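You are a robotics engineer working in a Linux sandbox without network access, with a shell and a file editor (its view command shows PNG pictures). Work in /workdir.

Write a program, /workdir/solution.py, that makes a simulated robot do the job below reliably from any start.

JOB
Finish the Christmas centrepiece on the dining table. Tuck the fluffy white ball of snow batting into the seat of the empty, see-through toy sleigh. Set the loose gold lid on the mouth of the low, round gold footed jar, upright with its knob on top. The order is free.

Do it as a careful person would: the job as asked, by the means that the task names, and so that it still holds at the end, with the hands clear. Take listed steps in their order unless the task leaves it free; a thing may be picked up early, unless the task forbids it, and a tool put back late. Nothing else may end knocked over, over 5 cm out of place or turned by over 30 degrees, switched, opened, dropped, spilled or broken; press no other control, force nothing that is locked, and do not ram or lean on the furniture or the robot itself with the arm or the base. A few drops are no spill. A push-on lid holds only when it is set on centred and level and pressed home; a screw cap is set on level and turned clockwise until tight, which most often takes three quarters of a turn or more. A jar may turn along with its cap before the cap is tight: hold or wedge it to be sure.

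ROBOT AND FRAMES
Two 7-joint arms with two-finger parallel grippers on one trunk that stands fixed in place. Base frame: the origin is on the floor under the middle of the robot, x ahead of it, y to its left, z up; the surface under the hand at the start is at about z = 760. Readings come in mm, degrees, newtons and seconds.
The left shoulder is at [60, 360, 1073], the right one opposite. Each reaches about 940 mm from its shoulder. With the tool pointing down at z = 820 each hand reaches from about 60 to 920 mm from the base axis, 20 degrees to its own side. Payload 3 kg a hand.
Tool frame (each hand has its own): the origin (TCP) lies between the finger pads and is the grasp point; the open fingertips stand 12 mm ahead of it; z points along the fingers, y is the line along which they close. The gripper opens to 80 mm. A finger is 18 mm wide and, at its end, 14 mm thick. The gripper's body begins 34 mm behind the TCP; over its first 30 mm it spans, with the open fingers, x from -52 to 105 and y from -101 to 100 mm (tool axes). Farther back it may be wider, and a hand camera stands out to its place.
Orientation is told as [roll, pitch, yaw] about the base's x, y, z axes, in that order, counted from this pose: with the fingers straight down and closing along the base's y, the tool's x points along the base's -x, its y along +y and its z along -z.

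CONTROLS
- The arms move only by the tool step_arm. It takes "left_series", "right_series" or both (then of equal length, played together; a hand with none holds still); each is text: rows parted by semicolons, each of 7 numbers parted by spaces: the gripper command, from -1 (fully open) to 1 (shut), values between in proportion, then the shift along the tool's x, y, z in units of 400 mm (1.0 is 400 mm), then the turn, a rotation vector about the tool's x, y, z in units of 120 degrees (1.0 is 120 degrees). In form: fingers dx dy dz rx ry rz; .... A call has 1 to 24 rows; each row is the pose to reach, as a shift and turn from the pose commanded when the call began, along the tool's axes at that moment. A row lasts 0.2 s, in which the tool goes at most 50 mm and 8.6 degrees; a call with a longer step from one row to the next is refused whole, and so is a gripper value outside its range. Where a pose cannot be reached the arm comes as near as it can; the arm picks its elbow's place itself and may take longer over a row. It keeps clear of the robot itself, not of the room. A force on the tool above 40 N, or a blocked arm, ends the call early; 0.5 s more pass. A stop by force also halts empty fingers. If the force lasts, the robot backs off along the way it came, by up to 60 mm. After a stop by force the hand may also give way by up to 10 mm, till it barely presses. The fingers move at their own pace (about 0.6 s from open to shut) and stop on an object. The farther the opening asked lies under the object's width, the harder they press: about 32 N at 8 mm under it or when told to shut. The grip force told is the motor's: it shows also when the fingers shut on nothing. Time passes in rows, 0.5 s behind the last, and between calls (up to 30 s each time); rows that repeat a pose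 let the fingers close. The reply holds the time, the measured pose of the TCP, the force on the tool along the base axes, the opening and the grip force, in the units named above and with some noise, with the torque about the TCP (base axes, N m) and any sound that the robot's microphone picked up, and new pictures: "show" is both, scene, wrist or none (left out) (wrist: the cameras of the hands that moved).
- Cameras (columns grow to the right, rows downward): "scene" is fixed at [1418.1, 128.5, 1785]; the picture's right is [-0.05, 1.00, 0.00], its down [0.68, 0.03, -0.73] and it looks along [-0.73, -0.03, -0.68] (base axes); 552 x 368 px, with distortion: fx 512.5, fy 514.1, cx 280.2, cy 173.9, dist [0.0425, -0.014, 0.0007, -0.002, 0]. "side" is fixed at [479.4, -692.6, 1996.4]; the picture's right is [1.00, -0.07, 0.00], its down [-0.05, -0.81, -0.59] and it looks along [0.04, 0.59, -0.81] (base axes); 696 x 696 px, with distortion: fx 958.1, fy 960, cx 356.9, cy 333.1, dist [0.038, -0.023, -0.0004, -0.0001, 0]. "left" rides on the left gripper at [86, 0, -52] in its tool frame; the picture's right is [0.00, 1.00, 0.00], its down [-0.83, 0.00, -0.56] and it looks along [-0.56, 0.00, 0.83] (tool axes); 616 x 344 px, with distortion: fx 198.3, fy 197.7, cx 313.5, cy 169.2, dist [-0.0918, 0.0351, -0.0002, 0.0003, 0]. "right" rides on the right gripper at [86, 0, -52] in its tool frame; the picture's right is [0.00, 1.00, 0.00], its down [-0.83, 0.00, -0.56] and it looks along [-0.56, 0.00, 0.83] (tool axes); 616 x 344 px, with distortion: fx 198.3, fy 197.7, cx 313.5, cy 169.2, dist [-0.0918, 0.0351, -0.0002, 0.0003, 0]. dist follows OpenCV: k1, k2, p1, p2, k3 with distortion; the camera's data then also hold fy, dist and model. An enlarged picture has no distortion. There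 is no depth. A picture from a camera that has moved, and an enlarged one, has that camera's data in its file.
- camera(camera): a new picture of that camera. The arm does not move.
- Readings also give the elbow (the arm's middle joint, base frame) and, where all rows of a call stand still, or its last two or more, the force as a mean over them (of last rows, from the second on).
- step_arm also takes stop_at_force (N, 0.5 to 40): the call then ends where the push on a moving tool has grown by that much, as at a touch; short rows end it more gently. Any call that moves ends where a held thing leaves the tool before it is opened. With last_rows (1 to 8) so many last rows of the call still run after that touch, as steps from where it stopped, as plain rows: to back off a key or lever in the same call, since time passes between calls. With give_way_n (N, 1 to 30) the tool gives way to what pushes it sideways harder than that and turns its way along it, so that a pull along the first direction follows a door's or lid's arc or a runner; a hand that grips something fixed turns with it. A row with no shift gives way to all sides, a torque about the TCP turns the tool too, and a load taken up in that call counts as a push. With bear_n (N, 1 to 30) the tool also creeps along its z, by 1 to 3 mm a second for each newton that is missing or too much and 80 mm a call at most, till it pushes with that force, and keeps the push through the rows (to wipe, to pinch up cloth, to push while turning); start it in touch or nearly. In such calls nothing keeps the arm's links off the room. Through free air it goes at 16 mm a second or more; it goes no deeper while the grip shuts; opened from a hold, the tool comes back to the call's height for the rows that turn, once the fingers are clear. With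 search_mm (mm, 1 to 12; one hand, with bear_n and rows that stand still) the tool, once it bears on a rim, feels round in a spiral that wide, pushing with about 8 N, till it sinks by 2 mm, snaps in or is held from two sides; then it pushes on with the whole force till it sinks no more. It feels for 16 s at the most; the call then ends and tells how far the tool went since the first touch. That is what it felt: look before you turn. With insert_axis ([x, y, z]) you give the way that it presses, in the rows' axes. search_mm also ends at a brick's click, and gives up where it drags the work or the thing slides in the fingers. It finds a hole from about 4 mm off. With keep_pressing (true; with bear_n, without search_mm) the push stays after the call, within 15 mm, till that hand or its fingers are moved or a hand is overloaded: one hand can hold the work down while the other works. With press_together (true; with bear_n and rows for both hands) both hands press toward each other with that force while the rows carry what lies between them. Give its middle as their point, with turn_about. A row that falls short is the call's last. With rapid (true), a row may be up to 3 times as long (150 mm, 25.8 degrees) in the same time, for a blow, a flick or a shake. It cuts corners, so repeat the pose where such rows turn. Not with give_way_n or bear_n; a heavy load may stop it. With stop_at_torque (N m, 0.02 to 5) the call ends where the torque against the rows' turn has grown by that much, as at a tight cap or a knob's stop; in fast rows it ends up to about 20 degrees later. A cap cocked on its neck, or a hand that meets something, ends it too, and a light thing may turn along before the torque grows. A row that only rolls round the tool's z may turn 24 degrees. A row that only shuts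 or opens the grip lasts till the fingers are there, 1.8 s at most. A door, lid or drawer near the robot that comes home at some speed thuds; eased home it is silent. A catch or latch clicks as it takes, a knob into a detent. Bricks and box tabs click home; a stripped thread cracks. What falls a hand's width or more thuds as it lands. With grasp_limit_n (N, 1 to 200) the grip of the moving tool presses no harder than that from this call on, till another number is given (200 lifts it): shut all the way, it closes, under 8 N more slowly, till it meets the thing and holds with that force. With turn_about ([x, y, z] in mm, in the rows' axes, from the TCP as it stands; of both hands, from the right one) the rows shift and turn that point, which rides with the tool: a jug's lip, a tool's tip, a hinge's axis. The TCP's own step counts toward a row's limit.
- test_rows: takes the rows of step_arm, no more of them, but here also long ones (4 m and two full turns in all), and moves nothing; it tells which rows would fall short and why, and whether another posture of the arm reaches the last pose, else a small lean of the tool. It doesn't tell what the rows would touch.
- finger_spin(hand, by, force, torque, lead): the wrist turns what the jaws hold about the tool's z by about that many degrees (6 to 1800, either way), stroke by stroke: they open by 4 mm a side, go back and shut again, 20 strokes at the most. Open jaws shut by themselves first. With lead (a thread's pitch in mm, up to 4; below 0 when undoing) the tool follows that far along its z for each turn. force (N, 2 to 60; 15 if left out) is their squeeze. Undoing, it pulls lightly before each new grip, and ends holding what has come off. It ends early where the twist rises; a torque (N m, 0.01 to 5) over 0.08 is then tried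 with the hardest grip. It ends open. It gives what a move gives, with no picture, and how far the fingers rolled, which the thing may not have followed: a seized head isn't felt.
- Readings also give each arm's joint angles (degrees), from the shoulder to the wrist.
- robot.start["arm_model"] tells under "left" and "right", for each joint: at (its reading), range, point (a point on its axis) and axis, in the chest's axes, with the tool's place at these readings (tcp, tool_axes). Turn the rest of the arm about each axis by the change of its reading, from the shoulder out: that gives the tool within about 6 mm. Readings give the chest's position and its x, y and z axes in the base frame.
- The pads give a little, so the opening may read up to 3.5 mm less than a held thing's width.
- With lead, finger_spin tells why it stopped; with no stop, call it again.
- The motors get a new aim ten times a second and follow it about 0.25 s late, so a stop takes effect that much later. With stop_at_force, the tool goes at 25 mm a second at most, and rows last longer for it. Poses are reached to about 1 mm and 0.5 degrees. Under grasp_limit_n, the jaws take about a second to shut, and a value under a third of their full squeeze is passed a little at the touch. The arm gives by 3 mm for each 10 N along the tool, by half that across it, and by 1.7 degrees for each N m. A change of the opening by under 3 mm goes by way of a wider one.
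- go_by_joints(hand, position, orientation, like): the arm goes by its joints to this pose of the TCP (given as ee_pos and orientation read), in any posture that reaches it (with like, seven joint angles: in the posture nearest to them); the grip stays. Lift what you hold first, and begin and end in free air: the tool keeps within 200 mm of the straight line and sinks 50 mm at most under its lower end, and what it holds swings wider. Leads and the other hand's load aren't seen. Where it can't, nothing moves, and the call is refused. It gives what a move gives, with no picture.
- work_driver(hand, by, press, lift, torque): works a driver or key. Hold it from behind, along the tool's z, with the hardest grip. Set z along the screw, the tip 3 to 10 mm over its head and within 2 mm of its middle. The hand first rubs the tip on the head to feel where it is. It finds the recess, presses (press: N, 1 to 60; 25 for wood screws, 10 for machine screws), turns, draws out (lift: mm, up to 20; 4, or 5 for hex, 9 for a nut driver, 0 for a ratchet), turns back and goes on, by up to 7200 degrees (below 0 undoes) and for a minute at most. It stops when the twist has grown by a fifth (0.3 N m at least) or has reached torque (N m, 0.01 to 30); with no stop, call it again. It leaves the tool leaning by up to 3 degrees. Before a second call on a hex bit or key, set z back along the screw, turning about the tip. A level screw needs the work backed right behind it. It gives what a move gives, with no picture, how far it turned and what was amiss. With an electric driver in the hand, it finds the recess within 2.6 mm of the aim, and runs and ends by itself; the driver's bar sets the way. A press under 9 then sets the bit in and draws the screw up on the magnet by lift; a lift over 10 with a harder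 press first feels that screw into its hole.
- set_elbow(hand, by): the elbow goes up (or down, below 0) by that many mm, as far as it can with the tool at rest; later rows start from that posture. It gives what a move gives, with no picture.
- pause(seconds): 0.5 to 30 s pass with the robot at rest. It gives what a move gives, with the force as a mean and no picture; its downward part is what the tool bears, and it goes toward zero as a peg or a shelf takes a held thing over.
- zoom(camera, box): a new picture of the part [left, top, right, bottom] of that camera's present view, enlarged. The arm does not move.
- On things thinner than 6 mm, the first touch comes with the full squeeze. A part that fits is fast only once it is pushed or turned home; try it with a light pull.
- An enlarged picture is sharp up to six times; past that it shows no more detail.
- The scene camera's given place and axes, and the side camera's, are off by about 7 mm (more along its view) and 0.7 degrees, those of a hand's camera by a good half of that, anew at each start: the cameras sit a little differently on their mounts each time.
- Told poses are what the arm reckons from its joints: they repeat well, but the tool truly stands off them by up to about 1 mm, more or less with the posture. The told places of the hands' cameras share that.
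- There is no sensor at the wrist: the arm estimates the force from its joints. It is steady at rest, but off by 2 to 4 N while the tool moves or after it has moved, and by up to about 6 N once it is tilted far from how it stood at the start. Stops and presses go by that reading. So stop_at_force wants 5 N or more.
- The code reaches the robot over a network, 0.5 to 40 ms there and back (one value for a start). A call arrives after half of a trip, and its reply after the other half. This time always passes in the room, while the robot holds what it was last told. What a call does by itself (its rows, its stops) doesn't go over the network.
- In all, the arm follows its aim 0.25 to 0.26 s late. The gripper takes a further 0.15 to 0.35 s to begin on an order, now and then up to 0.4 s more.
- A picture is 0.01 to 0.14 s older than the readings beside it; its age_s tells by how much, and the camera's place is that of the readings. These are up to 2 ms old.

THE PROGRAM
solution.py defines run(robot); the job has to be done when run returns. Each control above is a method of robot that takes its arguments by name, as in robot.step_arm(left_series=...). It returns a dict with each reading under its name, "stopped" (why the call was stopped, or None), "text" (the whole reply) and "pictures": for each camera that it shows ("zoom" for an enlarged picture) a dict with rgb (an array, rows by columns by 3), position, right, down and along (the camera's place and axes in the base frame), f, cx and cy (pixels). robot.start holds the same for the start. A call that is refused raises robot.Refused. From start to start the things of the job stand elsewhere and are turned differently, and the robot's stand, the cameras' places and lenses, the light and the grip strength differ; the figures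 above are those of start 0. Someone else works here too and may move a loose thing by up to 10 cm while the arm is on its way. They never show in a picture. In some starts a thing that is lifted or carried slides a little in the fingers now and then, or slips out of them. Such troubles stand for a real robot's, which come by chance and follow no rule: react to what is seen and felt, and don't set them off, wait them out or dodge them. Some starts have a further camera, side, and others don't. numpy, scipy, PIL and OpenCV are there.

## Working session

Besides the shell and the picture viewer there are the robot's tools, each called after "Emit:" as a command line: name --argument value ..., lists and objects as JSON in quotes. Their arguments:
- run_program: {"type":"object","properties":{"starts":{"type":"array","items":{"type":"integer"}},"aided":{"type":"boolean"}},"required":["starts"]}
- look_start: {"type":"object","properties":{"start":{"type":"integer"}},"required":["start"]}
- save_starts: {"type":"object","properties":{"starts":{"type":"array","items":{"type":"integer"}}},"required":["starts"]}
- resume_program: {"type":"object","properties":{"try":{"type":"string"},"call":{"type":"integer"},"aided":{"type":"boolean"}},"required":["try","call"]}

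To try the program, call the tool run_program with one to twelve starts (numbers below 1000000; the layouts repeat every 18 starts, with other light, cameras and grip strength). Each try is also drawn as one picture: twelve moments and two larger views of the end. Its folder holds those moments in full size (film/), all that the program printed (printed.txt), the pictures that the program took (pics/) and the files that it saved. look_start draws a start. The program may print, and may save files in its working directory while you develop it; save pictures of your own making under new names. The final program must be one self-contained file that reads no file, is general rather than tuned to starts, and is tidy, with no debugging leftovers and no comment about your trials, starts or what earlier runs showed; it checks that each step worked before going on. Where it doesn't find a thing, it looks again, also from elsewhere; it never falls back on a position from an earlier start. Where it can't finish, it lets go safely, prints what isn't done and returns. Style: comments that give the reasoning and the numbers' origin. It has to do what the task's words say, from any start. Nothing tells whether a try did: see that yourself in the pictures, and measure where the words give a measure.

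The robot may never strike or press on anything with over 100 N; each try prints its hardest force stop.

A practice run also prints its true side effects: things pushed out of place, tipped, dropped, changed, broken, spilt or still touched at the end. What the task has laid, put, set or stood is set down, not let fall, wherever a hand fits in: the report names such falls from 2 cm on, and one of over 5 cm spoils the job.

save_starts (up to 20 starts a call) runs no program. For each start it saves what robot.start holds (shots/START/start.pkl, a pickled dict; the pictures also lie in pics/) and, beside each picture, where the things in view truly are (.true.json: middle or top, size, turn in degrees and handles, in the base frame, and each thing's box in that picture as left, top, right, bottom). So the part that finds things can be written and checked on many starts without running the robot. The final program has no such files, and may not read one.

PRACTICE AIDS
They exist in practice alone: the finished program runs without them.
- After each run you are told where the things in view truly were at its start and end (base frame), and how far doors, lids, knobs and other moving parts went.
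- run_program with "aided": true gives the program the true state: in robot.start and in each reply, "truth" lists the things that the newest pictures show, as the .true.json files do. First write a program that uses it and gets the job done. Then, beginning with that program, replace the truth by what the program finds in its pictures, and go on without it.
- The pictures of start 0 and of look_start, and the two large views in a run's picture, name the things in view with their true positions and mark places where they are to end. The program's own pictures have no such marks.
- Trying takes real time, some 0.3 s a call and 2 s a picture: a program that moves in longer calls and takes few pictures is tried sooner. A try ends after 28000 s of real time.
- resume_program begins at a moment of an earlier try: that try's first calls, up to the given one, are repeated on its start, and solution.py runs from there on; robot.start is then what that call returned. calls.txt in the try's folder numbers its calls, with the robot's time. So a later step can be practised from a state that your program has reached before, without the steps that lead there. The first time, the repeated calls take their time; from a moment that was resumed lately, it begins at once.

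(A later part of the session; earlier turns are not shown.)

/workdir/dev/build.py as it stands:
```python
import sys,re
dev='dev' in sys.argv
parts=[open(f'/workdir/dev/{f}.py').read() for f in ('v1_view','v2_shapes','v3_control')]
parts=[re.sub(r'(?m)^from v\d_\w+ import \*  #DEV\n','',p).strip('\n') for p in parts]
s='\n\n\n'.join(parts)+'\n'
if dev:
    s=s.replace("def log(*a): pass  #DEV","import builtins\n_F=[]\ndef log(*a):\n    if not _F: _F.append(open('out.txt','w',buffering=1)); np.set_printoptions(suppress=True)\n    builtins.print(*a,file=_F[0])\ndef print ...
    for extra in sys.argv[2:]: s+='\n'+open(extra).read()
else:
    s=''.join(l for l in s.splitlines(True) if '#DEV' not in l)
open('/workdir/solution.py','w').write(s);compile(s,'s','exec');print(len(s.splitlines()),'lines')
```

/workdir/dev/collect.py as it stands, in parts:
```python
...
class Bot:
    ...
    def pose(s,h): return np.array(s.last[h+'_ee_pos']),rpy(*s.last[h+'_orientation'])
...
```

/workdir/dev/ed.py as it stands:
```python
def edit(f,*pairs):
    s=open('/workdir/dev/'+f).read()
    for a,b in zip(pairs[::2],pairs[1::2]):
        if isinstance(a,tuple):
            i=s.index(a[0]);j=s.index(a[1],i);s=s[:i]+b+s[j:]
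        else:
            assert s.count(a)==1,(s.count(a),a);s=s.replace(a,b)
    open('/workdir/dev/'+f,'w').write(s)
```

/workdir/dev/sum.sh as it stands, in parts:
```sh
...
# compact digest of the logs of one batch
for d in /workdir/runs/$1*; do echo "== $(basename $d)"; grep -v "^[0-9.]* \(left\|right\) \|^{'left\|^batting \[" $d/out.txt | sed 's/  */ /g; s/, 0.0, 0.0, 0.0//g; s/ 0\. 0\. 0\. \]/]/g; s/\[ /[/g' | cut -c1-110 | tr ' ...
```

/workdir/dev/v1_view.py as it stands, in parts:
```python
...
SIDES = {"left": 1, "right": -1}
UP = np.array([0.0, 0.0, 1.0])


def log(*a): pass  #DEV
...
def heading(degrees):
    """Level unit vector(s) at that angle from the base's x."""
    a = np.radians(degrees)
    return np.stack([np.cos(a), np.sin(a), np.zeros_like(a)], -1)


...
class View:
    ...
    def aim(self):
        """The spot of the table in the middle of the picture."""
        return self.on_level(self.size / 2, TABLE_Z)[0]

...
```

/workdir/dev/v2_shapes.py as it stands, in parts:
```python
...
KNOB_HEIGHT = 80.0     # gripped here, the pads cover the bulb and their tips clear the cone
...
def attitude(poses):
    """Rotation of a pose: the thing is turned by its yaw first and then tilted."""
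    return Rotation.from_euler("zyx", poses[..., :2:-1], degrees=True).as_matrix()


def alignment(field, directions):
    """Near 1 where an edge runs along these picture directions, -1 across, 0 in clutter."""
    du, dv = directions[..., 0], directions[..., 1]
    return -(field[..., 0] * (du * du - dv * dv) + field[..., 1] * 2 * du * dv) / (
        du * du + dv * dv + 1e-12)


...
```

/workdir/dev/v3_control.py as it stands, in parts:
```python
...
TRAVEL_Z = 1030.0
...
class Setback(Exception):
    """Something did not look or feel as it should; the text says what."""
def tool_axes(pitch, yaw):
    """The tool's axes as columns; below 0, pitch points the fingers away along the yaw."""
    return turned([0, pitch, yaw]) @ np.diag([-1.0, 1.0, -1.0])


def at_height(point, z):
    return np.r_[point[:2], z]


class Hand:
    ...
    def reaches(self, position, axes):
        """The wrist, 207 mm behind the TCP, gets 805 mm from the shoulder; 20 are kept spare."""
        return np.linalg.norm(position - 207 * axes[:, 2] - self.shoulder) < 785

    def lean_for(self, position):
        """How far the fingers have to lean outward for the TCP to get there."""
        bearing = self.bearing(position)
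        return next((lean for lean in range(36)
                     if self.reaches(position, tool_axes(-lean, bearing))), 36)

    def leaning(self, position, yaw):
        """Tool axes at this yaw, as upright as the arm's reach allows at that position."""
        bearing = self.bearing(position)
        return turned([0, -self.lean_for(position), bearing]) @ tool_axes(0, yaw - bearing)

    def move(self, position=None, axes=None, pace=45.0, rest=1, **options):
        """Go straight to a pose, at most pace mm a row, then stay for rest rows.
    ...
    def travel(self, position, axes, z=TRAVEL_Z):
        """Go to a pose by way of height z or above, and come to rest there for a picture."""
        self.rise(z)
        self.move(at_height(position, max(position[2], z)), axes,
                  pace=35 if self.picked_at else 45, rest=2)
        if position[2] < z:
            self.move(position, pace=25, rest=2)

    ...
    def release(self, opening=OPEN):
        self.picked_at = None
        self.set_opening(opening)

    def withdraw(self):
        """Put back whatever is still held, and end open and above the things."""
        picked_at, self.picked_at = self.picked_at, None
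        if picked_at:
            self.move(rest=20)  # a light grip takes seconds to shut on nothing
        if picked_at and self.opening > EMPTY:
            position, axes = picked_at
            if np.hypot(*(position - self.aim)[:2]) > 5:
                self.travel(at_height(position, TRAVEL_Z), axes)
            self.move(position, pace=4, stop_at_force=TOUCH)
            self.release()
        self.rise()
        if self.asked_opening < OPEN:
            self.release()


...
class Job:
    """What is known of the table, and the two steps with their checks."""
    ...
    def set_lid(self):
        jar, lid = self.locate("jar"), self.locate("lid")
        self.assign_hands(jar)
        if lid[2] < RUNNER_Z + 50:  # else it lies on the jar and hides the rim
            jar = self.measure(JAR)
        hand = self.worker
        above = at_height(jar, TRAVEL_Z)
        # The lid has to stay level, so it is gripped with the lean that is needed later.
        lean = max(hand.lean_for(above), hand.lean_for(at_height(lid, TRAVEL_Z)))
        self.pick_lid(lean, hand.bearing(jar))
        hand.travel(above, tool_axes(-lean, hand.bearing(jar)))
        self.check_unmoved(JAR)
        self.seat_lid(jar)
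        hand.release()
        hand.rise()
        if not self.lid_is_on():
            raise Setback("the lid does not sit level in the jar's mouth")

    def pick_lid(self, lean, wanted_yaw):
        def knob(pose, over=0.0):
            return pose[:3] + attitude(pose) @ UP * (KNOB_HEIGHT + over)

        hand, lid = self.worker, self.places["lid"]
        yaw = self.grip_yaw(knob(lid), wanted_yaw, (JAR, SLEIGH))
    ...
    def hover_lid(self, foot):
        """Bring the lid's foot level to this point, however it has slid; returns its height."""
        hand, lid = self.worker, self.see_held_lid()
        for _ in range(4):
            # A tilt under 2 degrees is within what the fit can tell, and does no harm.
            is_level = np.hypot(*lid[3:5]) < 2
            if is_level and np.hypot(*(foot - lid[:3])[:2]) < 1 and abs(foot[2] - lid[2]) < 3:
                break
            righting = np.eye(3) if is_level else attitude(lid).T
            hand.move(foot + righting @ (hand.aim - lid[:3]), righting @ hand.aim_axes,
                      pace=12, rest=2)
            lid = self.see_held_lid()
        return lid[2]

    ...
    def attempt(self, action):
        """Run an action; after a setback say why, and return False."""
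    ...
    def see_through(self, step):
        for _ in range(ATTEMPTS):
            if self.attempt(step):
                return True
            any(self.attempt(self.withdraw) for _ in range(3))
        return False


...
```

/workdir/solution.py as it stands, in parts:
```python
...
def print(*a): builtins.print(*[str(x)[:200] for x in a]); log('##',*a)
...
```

```bash
cd /workdir/dev; for s in 0 4 1 3; do echo "== $s"; grep -v "^[0-9.]* \(left\|right\) \|^{'left\|^survey [jls]\|^unmoved" ../runs/011_start$s/out.txt | sed 's/  */ /g' | cut -c1-130 | tail -n +6; done
```

```text
== 0
## INJECT drop 0.65 [643. -85. 965.]
## Setback: injected
batting [([636.5, 104.0, 804.5], 0.51), ([637.0, 104.5, 805.0], 0.51), ([931.3, -249.1, 905.1], 0.3)]
survey batting [637. 104.5 805. ] 0.51
refit sleigh [758.2 -50.4 762. 0. 0. 246.4] 0.73
footprint 0.53 3977
batting near [638.1 107.3 805. ] [-0.8 0.8 0. ] 0.72 6.399999999999977
## Setback: the batting is no longer where it was seen
batting [([636.6, 105.2, 804.7], 0.52), ([636.7, 105.5, 806.0], 0.52), ([930.9, -247.9, 905.2], 0.3)]
survey batting [636.6 105.2 804.7] 0.52
refit sleigh [756.7 -47.9 762. 0. 0. 244.1] 0.75
footprint 0.53 3939
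batting near [638.2 107.6 804.7] [-0.8 0.8 0. ] 0.72 4.099999999999966
## Setback: the batting is no longer where it was seen
batting [([637.0, 105.2, 804.0], 0.55), ([636.6, 105.5, 805.4], 0.55), ([931.0, -248.1, 905.1], 0.3)]
survey batting [636.6 105.5 805.4] 0.55
refit sleigh [756.4 -48.1 762. 0. 0. 244.3] 0.74
footprint 0.53 3965
batting near [638.2 107.2 805.4] [-1.9 1.1 0. ] 0.73 4.2999999999999545
refit sleigh [756.4 -46.9 762. 0. 0. 243. ] 0.64
batting in [ 1.3 -2.5 12.9] 0.6
## batting True
== 4
## INJECT drop 1.0 [759. -49. 965.]
## Setback: injected
batting [([761.4, -48.0, 820.1], 0.56), ([758.5, -49.2, 830.0], 0.58), ([934.9, -247.8, 906.8], 0.31)]
survey batting [758.5 -49.2 830. ] 0.58
refit sleigh [760.6 -48.6 762. 0. 0. 244.7] 0.68
footprint 0.49 5390
batting near [757.1 -47.9 830. ] [-0.8 -8.5 0. ] 0.69 64.69999999999999
## Setback: the fingers shut to 0 mm
batting [([763.6, -48.0, 820.3], 0.56), ([760.3, -49.9, 829.9], 0.58), ([933.9, -247.2, 907.3], 0.31)]
survey batting [760.3 -49.9 829.9] 0.58
refit sleigh [760.3 -48.1 762. 0. 0. 245.7] 0.7
footprint 0.49 5357
batting near [759.1 -48.6 829.9] [-0.9 -8.4 0. ] 0.68 65.69999999999999
## Setback: stopped in row 9 (right hand): the held thing left the tool; the commanded pose is now the measured one
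batting [([753.7, -56.8, 819.8], 0.56), ([751.2, -57.0, 826.2], 0.58), ([933.9, -247.0, 907.3], 0.31)]
survey batting [751.2 -57. 826.2] 0.58
refit sleigh [760.8 -45.3 762. 0. 0. 244.7] 0.79
footprint 0.49 5236
batting near [752.1 -55.9 826.2] [ 1.1 -2.9 0. ] 0.68 64.69999999999999
## Setback: stopped in row 5 (right hand): the held thing left the tool; the commanded pose is now the measured one
batting [([755.0, -54.9, 819.9], 0.56), ([753.2, -56.1, 826.7], 0.58), ([934.1, -247.0, 907.1], 0.31)]
survey batting [753.2 -56.1 826.7] 0.58
refit sleigh [760.8 -45.3 762. 0. 0. 244.9] 0.78
footprint 0.49 5098
batting near [753.8 -55.6 826.7] [ 1.9 -3.3 -0. ] 0.7 64.89999999999998
refit sleigh [760. -46. 762. 0. 0. 244.9] 0.63
batting in [-0.9 0.8 -0.5] 0.61
## batting True
== 1
## INJECT drop 1.0 [ 757. -148. 965.]
## Setback: injected
batting [([761.0, -148.0, 820.3], 0.58), ([759.4, -147.1, 827.9], 0.59), ([734.8, -145.5, 851.6], 0.41)]
survey batting [ 759.4 -147.1 827.9] 0.59
refit sleigh [ 756.3 -147.8 762. 0. 0. 243.8] 0.68
footprint 0.5 5164
batting near [ 757.4 -145.9 827.9] [-0.9 -6.4 0. ] 0.7 63.80000000000001
## Setback: the fingers shut to 5 mm
batting [([758.9, 254.4, 800.5], 0.31), ([744.4, -131.1, 833.1], 0.57), ([738.7, -128.4, 847.0], 0.47)]
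survey batting [ 744.4 -131.1 833.1] 0.57
refit sleigh [ 745.8 -139. 762. 0. 0. 247.8] 0.69
footprint 0.51 4833
batting near [ 742.4 -129.4 833.1] [ 1.6 -3. 0. ] 0.68 67.80000000000001
refit sleigh [ 743.5 -138.5 762. 0. 0. 247.3] 0.63
batting in [-28.1 11.5 6.5] 0.59
## Setback: the batting does not lie in the sleigh's seat
refit sleigh [ 746.2 -139.2 762. 0. 0. 248. ] 0.64
footprint 0.47 4312
batting near [ 757.1 -119.4 830.5] [ 4.3 -3. 0. ] 0.65 68.0
## Setback: the batting is no longer where it was seen
batting [([758.1, 253.9, 799.8], 0.31), ([758.2, -119.5, 837.0], 0.56), ([752.8, -117.6, 847.0], 0.53)]
survey batting [ 758.2 -119.5 837. ] 0.56
refit sleigh [ 745.7 -138.7 762. 0. 0. 248.2] 0.66
footprint 0.48 4201
batting near [ 755.1 -119.2 837. ] [ 4.5 -5.3 0. ] 0.68 68.19999999999999
refit sleigh [ 742.2 -137.9 762. 0. 0. 247.2] 0.61
batting in [-3.7 9.6 10.8] 0.61
## batting True
== 3
## INJECT drop 1.0 [706. -98. 965.]
## Setback: injected
batting [([711.5, -96.5, 819.4], 0.57), ([709.8, -95.5, 827.2], 0.58), ([942.8, -294.2, 868.4], 0.26)]
survey batting [709.8 -95.5 827.2] 0.58
refit sleigh [705.6 -98.7 762. 0. 0. 244.3] 0.72
footprint 0.51 5276
batting near [708.6 -93.7 827.2] [-2.1 -6.4 -0. ] 0.68 64.30000000000001
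## Setback: stopped in row 9 (right hand): the held thing left the tool; the commanded pose is now the measured one
batting [([727.4, -107.5, 818.9], 0.57), ([725.2, -107.8, 826.5], 0.58), ([943.0, -295.2, 878.2], 0.26)]
survey batting [ 725.2 -107.8 826.5] 0.58
refit sleigh [ 721.4 -104. 762. 0. 0. 244.7] 0.73
footprint 0.5 5186
batting near [ 723.2 -105.5 826.5] [-0.9 -5.4 -0. ] 0.68 64.69999999999999
refit sleigh [ 723.2 -102. 762. 0. 0. 243.9] 0.6
batting in [7.6 2.2 3.1] 0.6
## batting True
```

View /workdir/runs/011_start0/film.png

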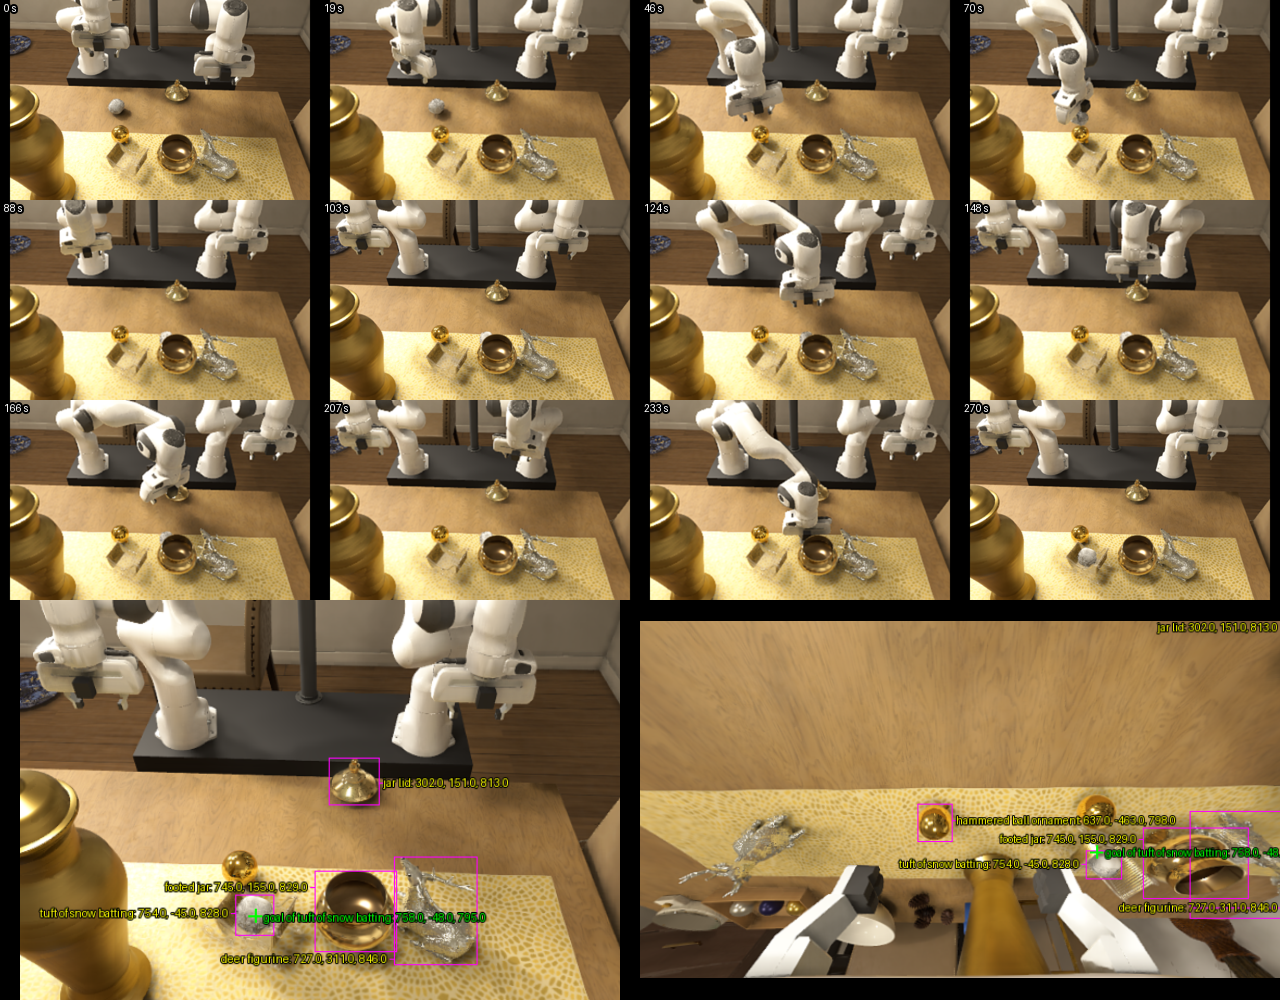

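```bash
cd /workdir/dev; cat > x_lid.py <<'E'
# fault injection: the lid is let go over the jar, or aimed off the jar's middle
import os
rng=np.random.default_rng(int.from_bytes(os.urandom(4),'little'))
def run(robot):
    job=Job(robot)
    orig=job.seat_lid; n=[0]; mode=rng.choice(['drop','drop','aim'])
    def seat(jar):
        n[0]+=1
        if n[0]>1: return orig(jar)
        h=job.worker; d=heading(rng.uniform(0,360))
        if mode=='drop':
            r=rng.uniform(3,22); h.move(h.aim+r*d-rng.choice([0,45])*UP); h.release(); print('INJECT drop',(r*d).round(),h.aim[2].round()); raise Setback('injected')
        r=rng.uniform(4,7); print('INJECT aim',(r*d).round(1)); orig(jar+np.r_[r*d,0,0,0])
    job.seat_lid=seat
    print('lid',job.see_through(job.set_lid))
    job.attempt(job.withdraw)
E
python build.py dev x_lid.py
```

```text
1128 lines
```

Emit:
run_program --starts '[0,1,2,4,5,11,13,16]'

```text
start 0: the program ran to its end; ended at 225 s after 132 calls; force stops 0; side effects: none; picture: runs/012_start0/film.png
truly, at the start (base frame, mm): tuft of snow batting middle [431.0, -150.0, 789.0]; left sleigh seat top [758.0, -48.0, 795.0], turned -115.0 degrees; jar lid middle [302.0, 151.0, 813.0], turned -87.0 degrees; footed jar middle [740.0, 152.0, 829.0], turned -90.0 degrees; deer figurine middle [727.0, 311.0, 846.0], turned -127.0 degrees; domed urn lid middle [876.0, -320.0, 1281.0], turned -90.0 degrees; hammered ball ornament middle [616.0, -97.0, 798.0], turned -120.0 degrees; tall brass urn middle [875.0, -320.0, 993.0], turned -90.0 degrees; toy sleigh middle [757.0, -49.0, 831.0], turned -115.0 degrees
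truly, at the end (base frame, mm): tuft of snow batting middle [431.0, -150.0, 789.0]; left sleigh seat top [758.0, -48.0, 795.0], turned -115.0 degrees; jar lid middle [740.0, 152.0, 935.0], turned -83.0 degrees; footed jar middle [740.0, 152.0, 828.0], turned -90.0 degrees; hammered ball ornament middle [637.0, -463.0, 798.0], turned -49.0 degrees; deer figurine middle [727.0, 311.0, 846.0], turned -127.0 degrees
truly, parts that move: lantern door turns from 0 (shut) to 120 (open) degrees: 0 at the start, 0 to 0 on the way, 0 at the end
Setback: stopped in row 8 (left hand): the held thing left the tool; the commanded pose is now the measured one
INJECT drop [3. 3. 0.] 984.0
Setback: injected
lid True

start 1: the program ran to its end; ended at 206 s after 105 calls; force stops 0; side effects: none; picture: runs/012_start1/film.png
truly, at the start (base frame, mm): tuft of snow batting middle [431.0, -250.0, 789.0]; left sleigh seat top [758.0, -148.0, 795.0], turned -115.0 degrees; jar lid middle [335.0, -121.0, 813.0], turned 8.0 degrees; footed jar middle [740.0, 52.0, 829.0], turned -90.0 degrees; domed urn lid middle [876.0, -420.0, 1281.0], turned -90.0 degrees; tall brass urn middle [876.0, -420.0, 993.0], turned -90.0 degrees; deer figurine middle [727.0, 211.0, 846.0], turned -127.0 degrees; hammered ball ornament middle [637.0, -563.0, 798.0], turned -49.0 degrees; hammered ball ornament middle [616.0, -197.0, 798.0], turned -120.0 degrees
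truly, at the end (base frame, mm): tuft of snow batting middle [431.0, -250.0, 789.0]; left sleigh seat top [758.0, -148.0, 795.0], turned -115.0 degrees; jar lid middle [741.0, 49.0, 943.0], turned 4.0 degrees; footed jar middle [740.0, 52.0, 829.0], turned -90.0 degrees; glitter bauble middle [396.0, 713.0, 1035.0], turned -11.0 degrees; hammered ball ornament middle [637.0, -563.0, 798.0], turned -49.0 degrees; hammered ball ornament middle [616.0, -197.0, 798.0], turned -120.0 degrees
Setback: the lid is no longer where it was seen
INJECT drop [-3. 19.  0.] 986.0
Setback: injected
Setback: the left hand cannot reach [ 749.   18. 1030.]
Setback: the left hand cannot reach [ 749.   18. 1030.]
Setback: the left hand cannot reach [ 749.   18. 1030.]
Setback: the left hand cannot reach [ 749.   18. 1030.]
lid False

start 2: the program ran to its end; ended at 160 s after 93 calls; force stops 0; side effects: none; picture: runs/012_start2/film.png
truly, at the start (base frame, mm): tuft of snow batting middle [381.0, -200.0, 789.0]; left sleigh seat top [708.0, -98.0, 795.0], turned -115.0 degrees; jar lid middle [310.0, 33.0, 813.0], turned 47.0 degrees; footed jar middle [690.0, 102.0, 829.0], turned -90.0 degrees; domed urn lid middle [826.0, -370.0, 1281.0], turned -90.0 degrees; hammered ball ornament middle [566.0, -147.0, 798.0], turned -120.0 degrees; tall brass urn middle [826.0, -370.0, 993.0], turned -90.0 degrees; deer figurine middle [677.0, 261.0, 846.0], turned -127.0 degrees; toy sleigh middle [707.0, -99.0, 831.0], turned -115.0 degrees; table runner middle [696.0, -363.0, 761.0], its own corners [[522.0, 555.0, 761.0], [522.0, -1276.0, 761.0], [867.0, -1279.0, 761.0], [867.0, 552.0, 761.0]], 100% lying open; hammered ball ornament middle [587.0, -513.0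, 798.0], turned -49.0 degrees
truly, at the end (base frame, mm): tuft of snow batting middle [381.0, -200.0, 789.0]; left sleigh seat top [708.0, -98.0, 795.0], turned -115.0 degrees; jar lid middle [690.0, 103.0, 935.0], turned 43.0 degrees; footed jar middle [688.0, 103.0, 829.0], turned -90.0 degrees; hammered ball ornament middle [587.0, -513.0, 798.0], turned -49.0 degrees; glitter bauble middle [346.0, 763.0, 1035.0], turned -11.0 degrees; hammered ball ornament middle [566.0, -147.0, 798.0], turned -120.0 degrees; deer figurine middle [677.0, 261.0, 846.0], turned -127.0 degrees; tall brass urn middle [826.0, -370.0, 993.0], turned -90.0 degrees; domed urn lid middle [826.0, -370.0, 1281.0], turned -90.0 degrees; table runner middle [696.0, -363.0, 761.0], its own corners [[522.0, 555.0, 761.0], [522.0, -1276.0, 761.0], [867.0, -1279.0, 761.0], [867.0, 552.0, 761.0]], 100% lying open
truly, parts that move: lantern door turns from 0 (shut) to 120 (open) degrees: 0 at the start, 0 to 0 on the way, 0 at the end
INJECT drop [-10.   7.   0.] 1029.0
Setback: injected
lid True

start 4: the program ran to its end; ended at 243 s after 135 calls; force stops 0; side effects: none; picture: runs/012_start4/film.png
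truly, at the start (base frame, mm): tuft of snow batting middle [431.0, -150.0, 789.0]; left sleigh seat top [758.0, -48.0, 795.0], turned -115.0 degrees; jar lid middle [329.0, 110.0, 813.0], turned -15.0 degrees; footed jar middle [740.0, 152.0, 829.0], turned -90.0 degrees; hammered ball ornament middle [616.0, -97.0, 798.0], turned -120.0 degrees; deer figurine middle [727.0, 311.0, 846.0], turned -127.0 degrees; toy sleigh middle [757.0, -49.0, 831.0], turned -115.0 degrees; tall brass urn middle [875.0, -320.0, 993.0], turned -90.0 degrees
truly, at the end (base frame, mm): tuft of snow batting middle [431.0, -150.0, 789.0]; left sleigh seat top [758.0, -48.0, 795.0], turned -115.0 degrees; jar lid middle [740.0, 152.0, 935.0], turned -12.0 degrees; footed jar middle [740.0, 151.0, 829.0], turned -90.0 degrees; hammered ball ornament middle [637.0, -463.0, 798.0], turned -49.0 degrees; glitter bauble middle [396.0, 813.0, 1035.0], turned -11.0 degrees; deer figurine middle [727.0, 311.0, 846.0], turned -127.0 degrees
truly, parts that move: lantern door turns from 0 (shut) to 120 (open) degrees: 0 at the start, 0 to 0 on the way, 0 at the end
Setback: the lid has slid to the tip of its knob
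INJECT drop [-3. -6.  0.] 1030.0
Setback: injected
lid True

start 5: the program ran to its end; ended at 161 s after 94 calls; force stops 0; side effects: none; picture: runs/012_start5/film.png
truly, at the start (base frame, mm): tuft of snow batting middle [431.0, -150.0, 789.0]; left sleigh seat top [758.0, -48.0, 795.0], turned -115.0 degrees; jar lid middle [383.0, 122.0, 813.0], turned 62.0 degrees; footed jar middle [740.0, 152.0, 829.0], turned -90.0 degrees; domed urn lid middle [876.0, -320.0, 1281.0], turned -90.0 degrees; tall brass urn middle [876.0, -320.0, 993.0], turned -90.0 degrees; hammered ball ornament middle [616.0, -97.0, 798.0], turned -120.0 degrees; deer figurine middle [727.0, 311.0, 846.0], turned -127.0 degrees; toy sleigh middle [757.0, -49.0, 831.0], turned -115.0 degrees
truly, at the end (base frame, mm): tuft of snow batting middle [431.0, -150.0, 789.0]; left sleigh seat top [758.0, -48.0, 795.0], turned -115.0 degrees; jar lid middle [741.0, 152.0, 935.0], turned 59.0 degrees; footed jar middle [740.0, 152.0, 829.0], turned -90.0 degrees; hammered ball ornament middle [637.0, -463.0, 798.0], turned -49.0 degrees; glitter bauble middle [396.0, 813.0, 1035.0], turned -11.0 degrees; deer figurine middle [727.0, 311.0, 846.0], turned -127.0 degrees
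truly, parts that move: lantern door turns from 0 (shut) to 120 (open) degrees: 0 at the start, 0 to 0 on the way, 0 at the end
INJECT drop [  9. -17.   0.] 985.0
Setback: injected
lid True

start 11: the program ran to its end; ended at 287 s after 193 calls; force stops 0; side effects: none; picture: runs/012_start11/film.png
truly, at the start (base frame, mm): tuft of snow batting middle [431.0, -200.0, 789.0]; left sleigh seat top [758.0, -98.0, 795.0], turned -115.0 degrees; jar lid middle [435.0, -17.0, 813.0], turned -8.0 degrees; footed jar middle [740.0, 102.0, 829.0], turned -90.0 degrees; domed urn lid middle [876.0, -370.0, 1281.0], turned -90.0 degrees; tall brass urn middle [875.0, -370.0, 993.0], turned -90.0 degrees; hammered ball ornament middle [616.0, -147.0, 798.0], turned -120.0 degrees; deer figurine middle [727.0, 261.0, 846.0], turned -127.0 degrees; toy sleigh middle [757.0, -99.0, 831.0], turned -115.0 degrees
truly, at the end (base frame, mm): tuft of snow batting middle [431.0, -200.0, 789.0]; left sleigh seat top [758.0, -98.0, 795.0], turned -115.0 degrees; jar lid middle [740.0, 102.0, 935.0], turned 4.0 degrees; footed jar middle [740.0, 102.0, 828.0], turned -90.0 degrees; glitter bauble middle [396.0, 763.0, 1035.0], turned -11.0 degrees; hammered ball ornament middle [637.0, -513.0, 798.0], turned -49.0 degrees; hammered ball ornament middle [616.0, -147.0, 798.0], turned -120.0 degrees
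truly, parts that move: lantern door turns from 0 (shut) to 120 (open) degrees: 0 at the start, 0 to 0 on the way, 0 at the end
Setback: the lid is no longer where it was seen
INJECT aim [4.9 4.7 0. ]
Setback: the lid keeps catching on the jar's rim
lid True

start 13: the program ran to its end; ended at 249 s after 137 calls; force stops 0; side effects: jar lid was dropped, not set down; picture: runs/012_start13/film.png
truly, at the start (base frame, mm): tuft of snow batting middle [431.0, -200.0, 789.0]; left sleigh seat top [758.0, -98.0, 795.0], turned -115.0 degrees; jar lid middle [313.0, 153.0, 813.0], turned 7.0 degrees; footed jar middle [740.0, 102.0, 829.0], turned -90.0 degrees; domed urn lid middle [876.0, -370.0, 1281.0], turned -90.0 degrees; tall brass urn middle [875.0, -370.0, 993.0], turned -90.0 degrees; hammered ball ornament middle [616.0, -147.0, 798.0], turned -120.0 degrees; toy sleigh middle [757.0, -99.0, 831.0], turned -115.0 degrees; deer figurine middle [727.0, 261.0, 846.0], turned -127.0 degrees; table runner middle [746.0, -363.0, 761.0], its own corners [[573.0, 555.0, 761.0], [572.0, -1277.0, 761.0], [917.0, -1279.0, 761.0], [918.0, 552.0, 761.0]], 100% lying open
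truly, at the end (base frame, mm): tuft of snow batting middle [431.0, -200.0, 789.0]; left sleigh seat top [758.0, -98.0, 795.0], turned -115.0 degrees; jar lid middle [744.0, 103.0, 943.0], turned 8.0 degrees; footed jar middle [740.0, 101.0, 829.0], turned -90.0 degrees; glitter bauble middle [396.0, 763.0, 1035.0], turned -11.0 degrees; hammered ball ornament middle [637.0, -513.0, 798.0], turned -49.0 degrees; hammered ball ornament middle [616.0, -147.0, 798.0], turned -120.0 degrees
Setback: stopped in row 8 (left hand): the held thing left the tool; the commanded pose is now the measured one
Setback: the lid is no longer where it was seen
INJECT drop [-17.  -9.   0.] 1030.0
Setback: injected
Setback: the left hand cannot reach [ 773.  112. 1030.]
Setback: the left hand cannot reach [ 773.  112. 1030.]
Setback: the left hand cannot reach [ 773.  112. 1030.]
lid False

start 16: the program ran to its end; ended at 161 s after 93 calls; force stops 0; side effects: none; picture: runs/012_start16/film.png
truly, at the start (base frame, mm): tuft of snow batting middle [431.0, -150.0, 789.0]; left sleigh seat top [758.0, -48.0, 795.0], turned -115.0 degrees; jar lid middle [350.0, 143.0, 813.0], turned -45.0 degrees; footed jar middle [740.0, 152.0, 829.0], turned -90.0 degrees; hammered ball ornament middle [616.0, -97.0, 798.0], turned -120.0 degrees; domed urn lid middle [876.0, -320.0, 1281.0], turned -90.0 degrees; deer figurine middle [727.0, 311.0, 846.0], turned -127.0 degrees; tall brass urn middle [875.0, -320.0, 993.0], turned -90.0 degrees; toy sleigh middle [757.0, -49.0, 831.0], turned -115.0 degrees; hammered ball ornament middle [637.0, -463.0, 798.0], turned -49.0 degrees; table runner middle [746.0, -313.0, 761.0], its own corners [[573.0, 605.0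, 761.0], [572.0, -1227.0, 761.0], [917.0, -1229.0, 761.0], [918.0, 602.0, 761.0]], 100% lying open
truly, at the end (base frame, mm): tuft of snow batting middle [431.0, -150.0, 789.0]; left sleigh seat top [758.0, -48.0, 795.0], turned -115.0 degrees; jar lid middle [740.0, 152.0, 935.0], turned -45.0 degrees; footed jar middle [741.0, 152.0, 828.0], turned -90.0 degrees; hammered ball ornament middle [637.0, -463.0, 798.0], turned -49.0 degrees; glitter bauble middle [396.0, 813.0, 1035.0], turned -11.0 degrees; deer figurine middle [727.0, 311.0, 846.0], turned -127.0 degrees
truly, parts that move: lantern door turns from 0 (shut) to 120 (open) degrees: 0 at the start, 0 to 0 on the way, 0 at the end
INJECT drop [5. 1. 0.] 1030.0
Setback: injected
lid True
```

```bash
cd /workdir/dev; for s in 1 13 5; do echo "== $s"; sed -n '/INJECT/,$p' ../runs/012_start$s/out.txt | grep -v "^[0-9.]* \(left\|right\) \|^{'left\|^unmoved" | sed 's/  */ /g' | cut -c1-150 | head -8; done; echo == 11; sed -n '/INJECT/,/keeps/p' ../runs/012_start11/out.txt | grep "^depth\|stopped\|^held" | sed 's/  */ /g' | cut -c1-120 | head -22; echo == 4; grep -B3 -A12 "slid to the tip" ../runs/012_start4/out.txt | sed 's/  */ /g' | cut -c1-150
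```

```text
== 1
## INJECT drop [-3. 19. 0.] 986.0
## Setback: injected
survey lid [([834.0, 423.3, 760.0, 0.0, 0.0, 0.0], 0.23), ([738.1, 71.8, 894.2, 23.5, 4.5, 0.0], 0.66)]
## Setback: the left hand cannot reach [ 749. 18. 1030.]
## Setback: the left hand cannot reach [ 749. 18. 1030.]
## Setback: the left hand cannot reach [ 749. 18. 1030.]
## Setback: the left hand cannot reach [ 749. 18. 1030.]
## lid False
== 13
## INJECT drop [-17. -9. 0.] 1030.0
## Setback: injected
survey lid [([710.5, 123.8, 760.0, 0.0, 0.0, 0.0], 0.15), ([723.4, 97.4, 893.2, -6.5, 21.6, 0.0], 0.6)]
## Setback: the left hand cannot reach [ 773. 112. 1030.]
## Setback: the left hand cannot reach [ 773. 112. 1030.]
## Setback: the left hand cannot reach [ 773. 112. 1030.]
## lid False
== 5
## INJECT drop [ 9. -17. 0.] 985.0
## Setback: injected
survey lid [([843.7, -308.8, 760.0, 0.0, 0.0, 0.0], 0.18), ([750.2, 137.3, 893.0, -16.6, -11.7, 0.0], 0.58)]
refit lid [750.7 137.1 893. -16.6 -11.7 0. ] 0.53
refit lid [751. 137.1 893. -16.6 -11.7 0. ] 0.58
held [741.2 151.1 949.8 -0.2 0.3 0. ] [ 0. 0.3 -80.5] 0.63
held [741. 150.2 903.4 -0.3 0.4 0. ] [ -0.5 0. -80.2] 0.59
held [741.5 150.6 881.3 -0.5 0.2 0. ] [ -0.5 0. -80.1] 0.53
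== 11
held [739.2 102.9 947.6 -0.3 0.2 0. ] [ -0.3 0.7 -81.8] 0.59
held [744.4 105.7 902.6 0.3 0.2 0. ] [ -1. 0.2 -82.2] 0.55
held [744.7 106.4 902.9 0.3 0.2 0. ] [ -1.1 0.1 -82.3] 0.56
126.5 left [745.7 106.6 961.5] 15.8 0.2 [0.2, -0.1, -20.6] [0.2, 1.3, -0.1] 29.2 stopped in row 12 (left hand): the forc
held [745.4 106.7 894.8 0.5 0. 0. ] [ -0.8 0.3 -82.5] 0.57
depth 13.0 12.8
held [744.2 106.2 900.8 -1. 1.5 0. ] [ -1.5 -0.7 -84.2] 0.56
132.2 left [745.7 106.7 963.5] 13.9 0.1 [0.1, 0.0, -20.6] [0.3, 1.6, -1.7] 29.2 stopped in row 11 (left hand): the force
held [744. 106.6 893.2 -0.8 1.3 0. ] [ -1.4 -0.1 -84.2] 0.54
depth 11.2 11.2
held [744.6 107. 902.9 0.3 0. 0. ] [ -1. 0.3 -82.2] 0.56
held [746.9 107.2 902.8 0.3 0.2 0. ] [ -1. 0.4 -82.2] 0.57
139.9 left [748.2 106.5 961.4] 16.2 0.1 [0.1, 0.0, -20.6] [-0.6, 1.7, -1.9] 29.2 stopped in row 11 (left hand): the forc
held [747.3 106.2 893.2 -1. 1.2 0. ] [ -1.5 -0.3 -84.4] 0.61
depth 13.4 11.2
held [745.5 105.5 900.6 -1. 1.7 0. ] [ -2.3 -0.6 -84. ] 0.57
held [744.2 107.8 904.8 0.3 0. 0. ] [ -1. 0.1 -82. ] 0.55
held [741.4 106.6 903.8 0.3 0.2 0. ] [ -0.9 0.3 -82. ] 0.55
149.9 left [742.7 106.5 960.8] 16.6 0.2 [0.1, -0.1, -20.7] [-0.7, 3.1, -1.2] 29.2 stopped in row 12 (left hand): the for
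held [740.7 106.3 893.4 -0.8 1.7 0. ] [ -1.9 -0.2 -84. ] 0.54
depth 13.4 11.4
held [741.2 106.8 902.6 0.3 0.5 0. ] [ -1.3 0.5 -82.4] 0.56
== 4
59.6 left [329.5 108.9 839.9] 0.3 0.0 [0.1, -0.1, -17.2] [-0.9, 2.1, 0.8] 29.4 
61.0 left [329.5 108.9 839.8] 0.2 0.0 [0.1, -0.1, -17.2] [-0.6, 2.1, 0.7] 29.4 
64.1 left [ 329.4 108.8 1030. ] 0.9 0.1 [0.1, -0.1, -17.1] [1.1, 0.3, -2.5] 16.1 
## Setback: the lid has slid to the tip of its knob
68.9 left [ 329.5 109. 1030.2] 0.5 0.1 [0.1, -0.1, -17.1] [1.5, 0.2, -2.0] 16.1 
73.0 left [329.5 109. 982.7] 0.2 0.0 [0.1, -0.1, -17.1] [-2.0, 1.9, 0.6] 16.1 
77.2 left [329.5 109. 935.1] 0.5 0.1 [0.1, -0.1, -17.2] [0.2, 3.6, -0.2] 16.1 
81.3 left [329.5 108.9 887.5] 0.4 0.0 [0.1, -0.1, -17.1] [0.3, 0.0, -1.3] 16.1 
83.8 left [329.4 108.8 839.8] 30.4 0.1 [0.1, -0.2, -17.1] [0.7, 1.3, -1.7] 16.1 stopped in row 9 (left hand): the force on the tool changed by as much
86.1 left [330.1 108.4 870.2] 0.8 0.1 [0.2, -0.2, -17.1] [-0.1, 1.3, 0.0] 79.6 
88.8 left [ 329.8 108.5 1030. ] 0.7 0.2 [0.0, 0.0, -17.1] [1.1, 2.6, 0.0] 79.6 
92.0 left [ 420. 400. 1100.] 0.2 0.2 [-0.2, 0.1, 0.1] [-0.5, 1.0, 1.8] 79.6 
94.9 left [ 570. 170. 1100.] 0.5 0.2 [0.0, -4.8, 35.1] [1.3, 3.1, 1.8] 79.6 
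97.3 left [ 580. 130. 1100.] 0.2 0.0 [0.0, -3.0, 0.0] [0.5, 2.1, 0.3] 79.6 
100.4 left [ 580. 230. 1100.] 0.6 0.2 [0.1, -10.2, -50.0] [0.1, 2.5, 1.9] 79.6 
103.2 left [ 430. 230. 1100.] 0.3 0.4 [0.1, 20.0, -15.4] [-0.9, -0.8, 1.0] 79.6 
```

```bash
cd /workdir/dev; python - <<'E'
from ed import edit
edit('v3_control.py',
('    def lean_for(self, position):','    def leaning('),
'''    def lean_for(self, position, tilt=LEVEL):
        """How far the fingers have to lean outward, against a thing so tilted, to get there."""
        bearing = self.bearing(position)
        return next((lean for lean in range(36)
                     if self.reaches(position, tilt @ tool_axes(-lean, bearing))), 36)

''',
'''        lean = max(hand.lean_for(above), hand.lean_for(at_height(lid, TRAVEL_Z)))
''','''        lean = max(hand.lean_for(above),
                   hand.lean_for(at_height(knob(lid, 55), TRAVEL_Z), attitude(lid)))
''',
'''        def knob(pose, over=0.0):
            return pose[:3] + attitude(pose) @ UP * (KNOB_HEIGHT + over)

''','',
'righting = np.eye(3) if is_level','righting = LEVEL if is_level',
'''                self.travel(at_height(position, TRAVEL_Z), axes)
''','''                self.travel(at_height(position, TRAVEL_Z), axes)
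            # It may hang up to 40 mm lower than it was gripped; from there on, feel the way.
            self.move(at_height(position, min(self.aim[2], position[2] + 45)), pace=20)
''')
edit('v1_view.py','UP = np.array([0.0, 0.0, 1.0])\n','UP = np.array([0.0, 0.0, 1.0])\nLEVEL = np.eye(3)\n')
edit('v2_shapes.py','def alignment(field','''def knob(lid, over=0.0):
    """The point to grip on a lid in this pose, or a point that far over it on the lid's axis."""
    return lid[:3] + attitude(lid) @ UP * (KNOB_HEIGHT + over)


def alignment(field''')
E
cat > x_lid.py <<'E'
# fault injection: the lid is let go just over the jar, off its middle
import os
rng=np.random.default_rng(int.from_bytes(os.urandom(4),'little'))
def run(robot):
    job=Job(robot)
    orig=job.seat_lid; n=[0]
    def seat(jar):
        n[0]+=1
        if n[0]>1: return orig(jar)
        h=job.worker; d=heading(h.bearing(jar)+180+rng.uniform(-70,70))
        r=rng.uniform(12,22); h.move(h.aim+r*d-45*UP); h.release(); print('INJECT drop',(r*d).round(),h.aim[2].round())
    job.seat_lid=seat
    print('lid',job.see_through(job.set_lid))
    job.attempt(job.withdraw)
E
python build.py dev x_lid.py
```

```text
1132 lines
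```

Emit:
run_program --starts '[1,13,7,10]'

```text
start 1: the program ran to its end; ended at 189 s after 112 calls; force stops 0; side effects: none; picture: runs/013_start1/film.png
truly, at the start (base frame, mm): tuft of snow batting middle [431.0, -250.0, 789.0]; left sleigh seat top [758.0, -148.0, 795.0], turned -115.0 degrees; jar lid middle [335.0, -121.0, 813.0], turned 8.0 degrees; footed jar middle [740.0, 52.0, 829.0], turned -90.0 degrees; domed urn lid middle [876.0, -420.0, 1281.0], turned -90.0 degrees; tall brass urn middle [876.0, -420.0, 993.0], turned -90.0 degrees; deer figurine middle [727.0, 211.0, 846.0], turned -127.0 degrees; hammered ball ornament middle [637.0, -563.0, 798.0], turned -49.0 degrees; hammered ball ornament middle [616.0, -197.0, 798.0], turned -120.0 degrees
truly, at the end (base frame, mm): tuft of snow batting middle [431.0, -250.0, 789.0]; left sleigh seat top [758.0, -148.0, 795.0], turned -115.0 degrees; jar lid middle [741.0, 53.0, 935.0], turned 5.0 degrees; footed jar middle [740.0, 52.0, 829.0], turned -90.0 degrees; glitter bauble middle [396.0, 713.0, 1035.0], turned -11.0 degrees; hammered ball ornament middle [637.0, -563.0, 798.0], turned -49.0 degrees; hammered ball ornament middle [616.0, -197.0, 798.0], turned -120.0 degrees
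truly, parts that move: lantern door turns from 0 (shut) to 120 (open) degrees: 0 at the start, 0 to 0 on the way, 0 at the end
Setback: the lid is no longer where it was seen
INJECT drop [-18.   2.   0.] 985.0
Setback: the lid does not sit level in the jar's mouth
lid True

start 13: the program ran to its end; ended at 195 s after 118 calls; force stops 0; side effects: none; picture: runs/013_start13/film.png
truly, at the start (base frame, mm): tuft of snow batting middle [431.0, -200.0, 789.0]; left sleigh seat top [758.0, -98.0, 795.0], turned -115.0 degrees; jar lid middle [313.0, 153.0, 813.0], turned 7.0 degrees; footed jar middle [740.0, 102.0, 829.0], turned -90.0 degrees; domed urn lid middle [876.0, -370.0, 1281.0], turned -90.0 degrees; tall brass urn middle [875.0, -370.0, 993.0], turned -90.0 degrees; hammered ball ornament middle [616.0, -147.0, 798.0], turned -120.0 degrees; toy sleigh middle [757.0, -99.0, 831.0], turned -115.0 degrees; deer figurine middle [727.0, 261.0, 846.0], turned -127.0 degrees; table runner middle [746.0, -363.0, 761.0], its own corners [[573.0, 555.0, 761.0], [572.0, -1277.0, 761.0], [917.0, -1279.0, 761.0], [918.0, 552.0, 761.0]], 100% lying open
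truly, at the end (base frame, mm): tuft of snow batting middle [431.0, -200.0, 789.0]; left sleigh seat top [758.0, -98.0, 795.0], turned -115.0 degrees; jar lid middle [740.0, 102.0, 935.0], turned 3.0 degrees; footed jar middle [740.0, 101.0, 829.0], turned -88.0 degrees; glitter bauble middle [396.0, 763.0, 1035.0], turned -11.0 degrees; hammered ball ornament middle [637.0, -513.0, 798.0], turned -49.0 degrees; hammered ball ornament middle [616.0, -147.0, 798.0], turned -120.0 degrees
truly, parts that move: lantern door turns from 0 (shut) to 120 (open) degrees: 0 at the start, 0 to 0 on the way, 0 at the end
Setback: stopped in row 10 (left hand): the held thing left the tool; the commanded pose is now the measured one
INJECT drop [-13.  17.   0.] 985.0
Setback: the lid does not sit level in the jar's mouth
lid True

start 7: the program ran to its end; ended at 130 s after 78 calls; force stops 0; side effects: none; picture: runs/013_start7/film.png
truly, at the start (base frame, mm): tuft of snow batting middle [381.0, -250.0, 789.0]; left sleigh seat top [708.0, -148.0, 795.0], turned -115.0 degrees; jar lid middle [400.0, -40.0, 813.0], turned -92.0 degrees; footed jar middle [690.0, 52.0, 829.0], turned -90.0 degrees; domed urn lid middle [826.0, -420.0, 1281.0], turned -90.0 degrees; tall brass urn middle [825.0, -420.0, 993.0], turned -90.0 degrees; deer figurine middle [677.0, 211.0, 846.0], turned -127.0 degrees; hammered ball ornament middle [566.0, -197.0, 798.0], turned -120.0 degrees; toy sleigh middle [707.0, -149.0, 831.0], turned -115.0 degrees; table runner middle [696.0, -413.0, 761.0], its own corners [[523.0, 505.0, 761.0], [522.0, -1327.0, 761.0], [867.0, -1329.0, 761.0], [867.0, 502.0, 761.0]], 100% lying open; hammered ball ornament middle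 [587.0, -563.0, 798.0], turned -49.0 degrees
truly, at the end (base frame, mm): tuft of snow batting middle [381.0, -250.0, 789.0]; left sleigh seat top [708.0, -148.0, 795.0], turned -115.0 degrees; jar lid middle [689.0, 52.0, 935.0], turned -93.0 degrees; footed jar middle [691.0, 52.0, 829.0], turned -90.0 degrees; hammered ball ornament middle [587.0, -563.0, 798.0], turned -49.0 degrees; hammered ball ornament middle [566.0, -197.0, 798.0], turned -120.0 degrees; tall brass urn middle [825.0, -420.0, 993.0], turned -90.0 degrees; domed urn lid middle [826.0, -420.0, 1281.0], turned -90.0 degrees; table runner middle [696.0, -413.0, 761.0], its own corners [[523.0, 505.0, 761.0], [522.0, -1327.0, 761.0], [867.0, -1329.0, 761.0], [867.0, 502.0, 761.0]], 100% lying open; deer figurine middle [677.0, 211.0, 846.0], turned -127.0 degrees
truly, parts that move: lantern door turns from 0 (shut) to 120 (open) degrees: 0 at the start, 0 to 0 on the way, 0 at the end
INJECT drop [-11.  10.   0.] 985.0
Setback: the lid does not sit level in the jar's mouth
lid True

start 10: the program ran to its end; ended at 134 s after 81 calls; force stops 0; side effects: none; picture: runs/013_start10/film.png
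truly, at the start (base frame, mm): tuft of snow batting middle [431.0, -200.0, 789.0]; left sleigh seat top [758.0, -98.0, 795.0], turned -115.0 degrees; jar lid middle [439.0, -21.0, 813.0], turned 3.0 degrees; footed jar middle [740.0, 102.0, 829.0], turned -90.0 degrees; hammered ball ornament middle [616.0, -147.0, 798.0], turned -120.0 degrees; domed urn lid middle [876.0, -370.0, 1281.0], turned -90.0 degrees; tall brass urn middle [875.0, -370.0, 993.0], turned -90.0 degrees; toy sleigh middle [757.0, -99.0, 831.0], turned -115.0 degrees; table runner middle [746.0, -363.0, 761.0], its own corners [[573.0, 555.0, 761.0], [572.0, -1277.0, 761.0], [917.0, -1279.0, 761.0], [918.0, 552.0, 761.0]], 100% lying open; deer figurine middle [727.0, 261.0, 846.0], turned -127.0 degrees; hammered ball ornament middle [637.0, -513.0, 798.0], turned -49.0 degrees
truly, at the end (base frame, mm): tuft of snow batting middle [431.0, -200.0, 789.0]; left sleigh seat top [758.0, -98.0, 795.0], turned -115.0 degrees; jar lid middle [740.0, 102.0, 935.0], turned 4.0 degrees; footed jar middle [740.0, 102.0, 829.0], turned -90.0 degrees; glitter bauble middle [396.0, 763.0, 1035.0], turned -11.0 degrees; hammered ball ornament middle [637.0, -513.0, 798.0], turned -49.0 degrees; hammered ball ornament middle [616.0, -147.0, 798.0], turned -120.0 degrees
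truly, parts that move: lantern door turns from 0 (shut) to 120 (open) degrees: 0 at the start, 0 to 0 on the way, 0 at the end
INJECT drop [-14. -14.   0.] 985.0
Setback: the lid does not sit level in the jar's mouth
lid True
```

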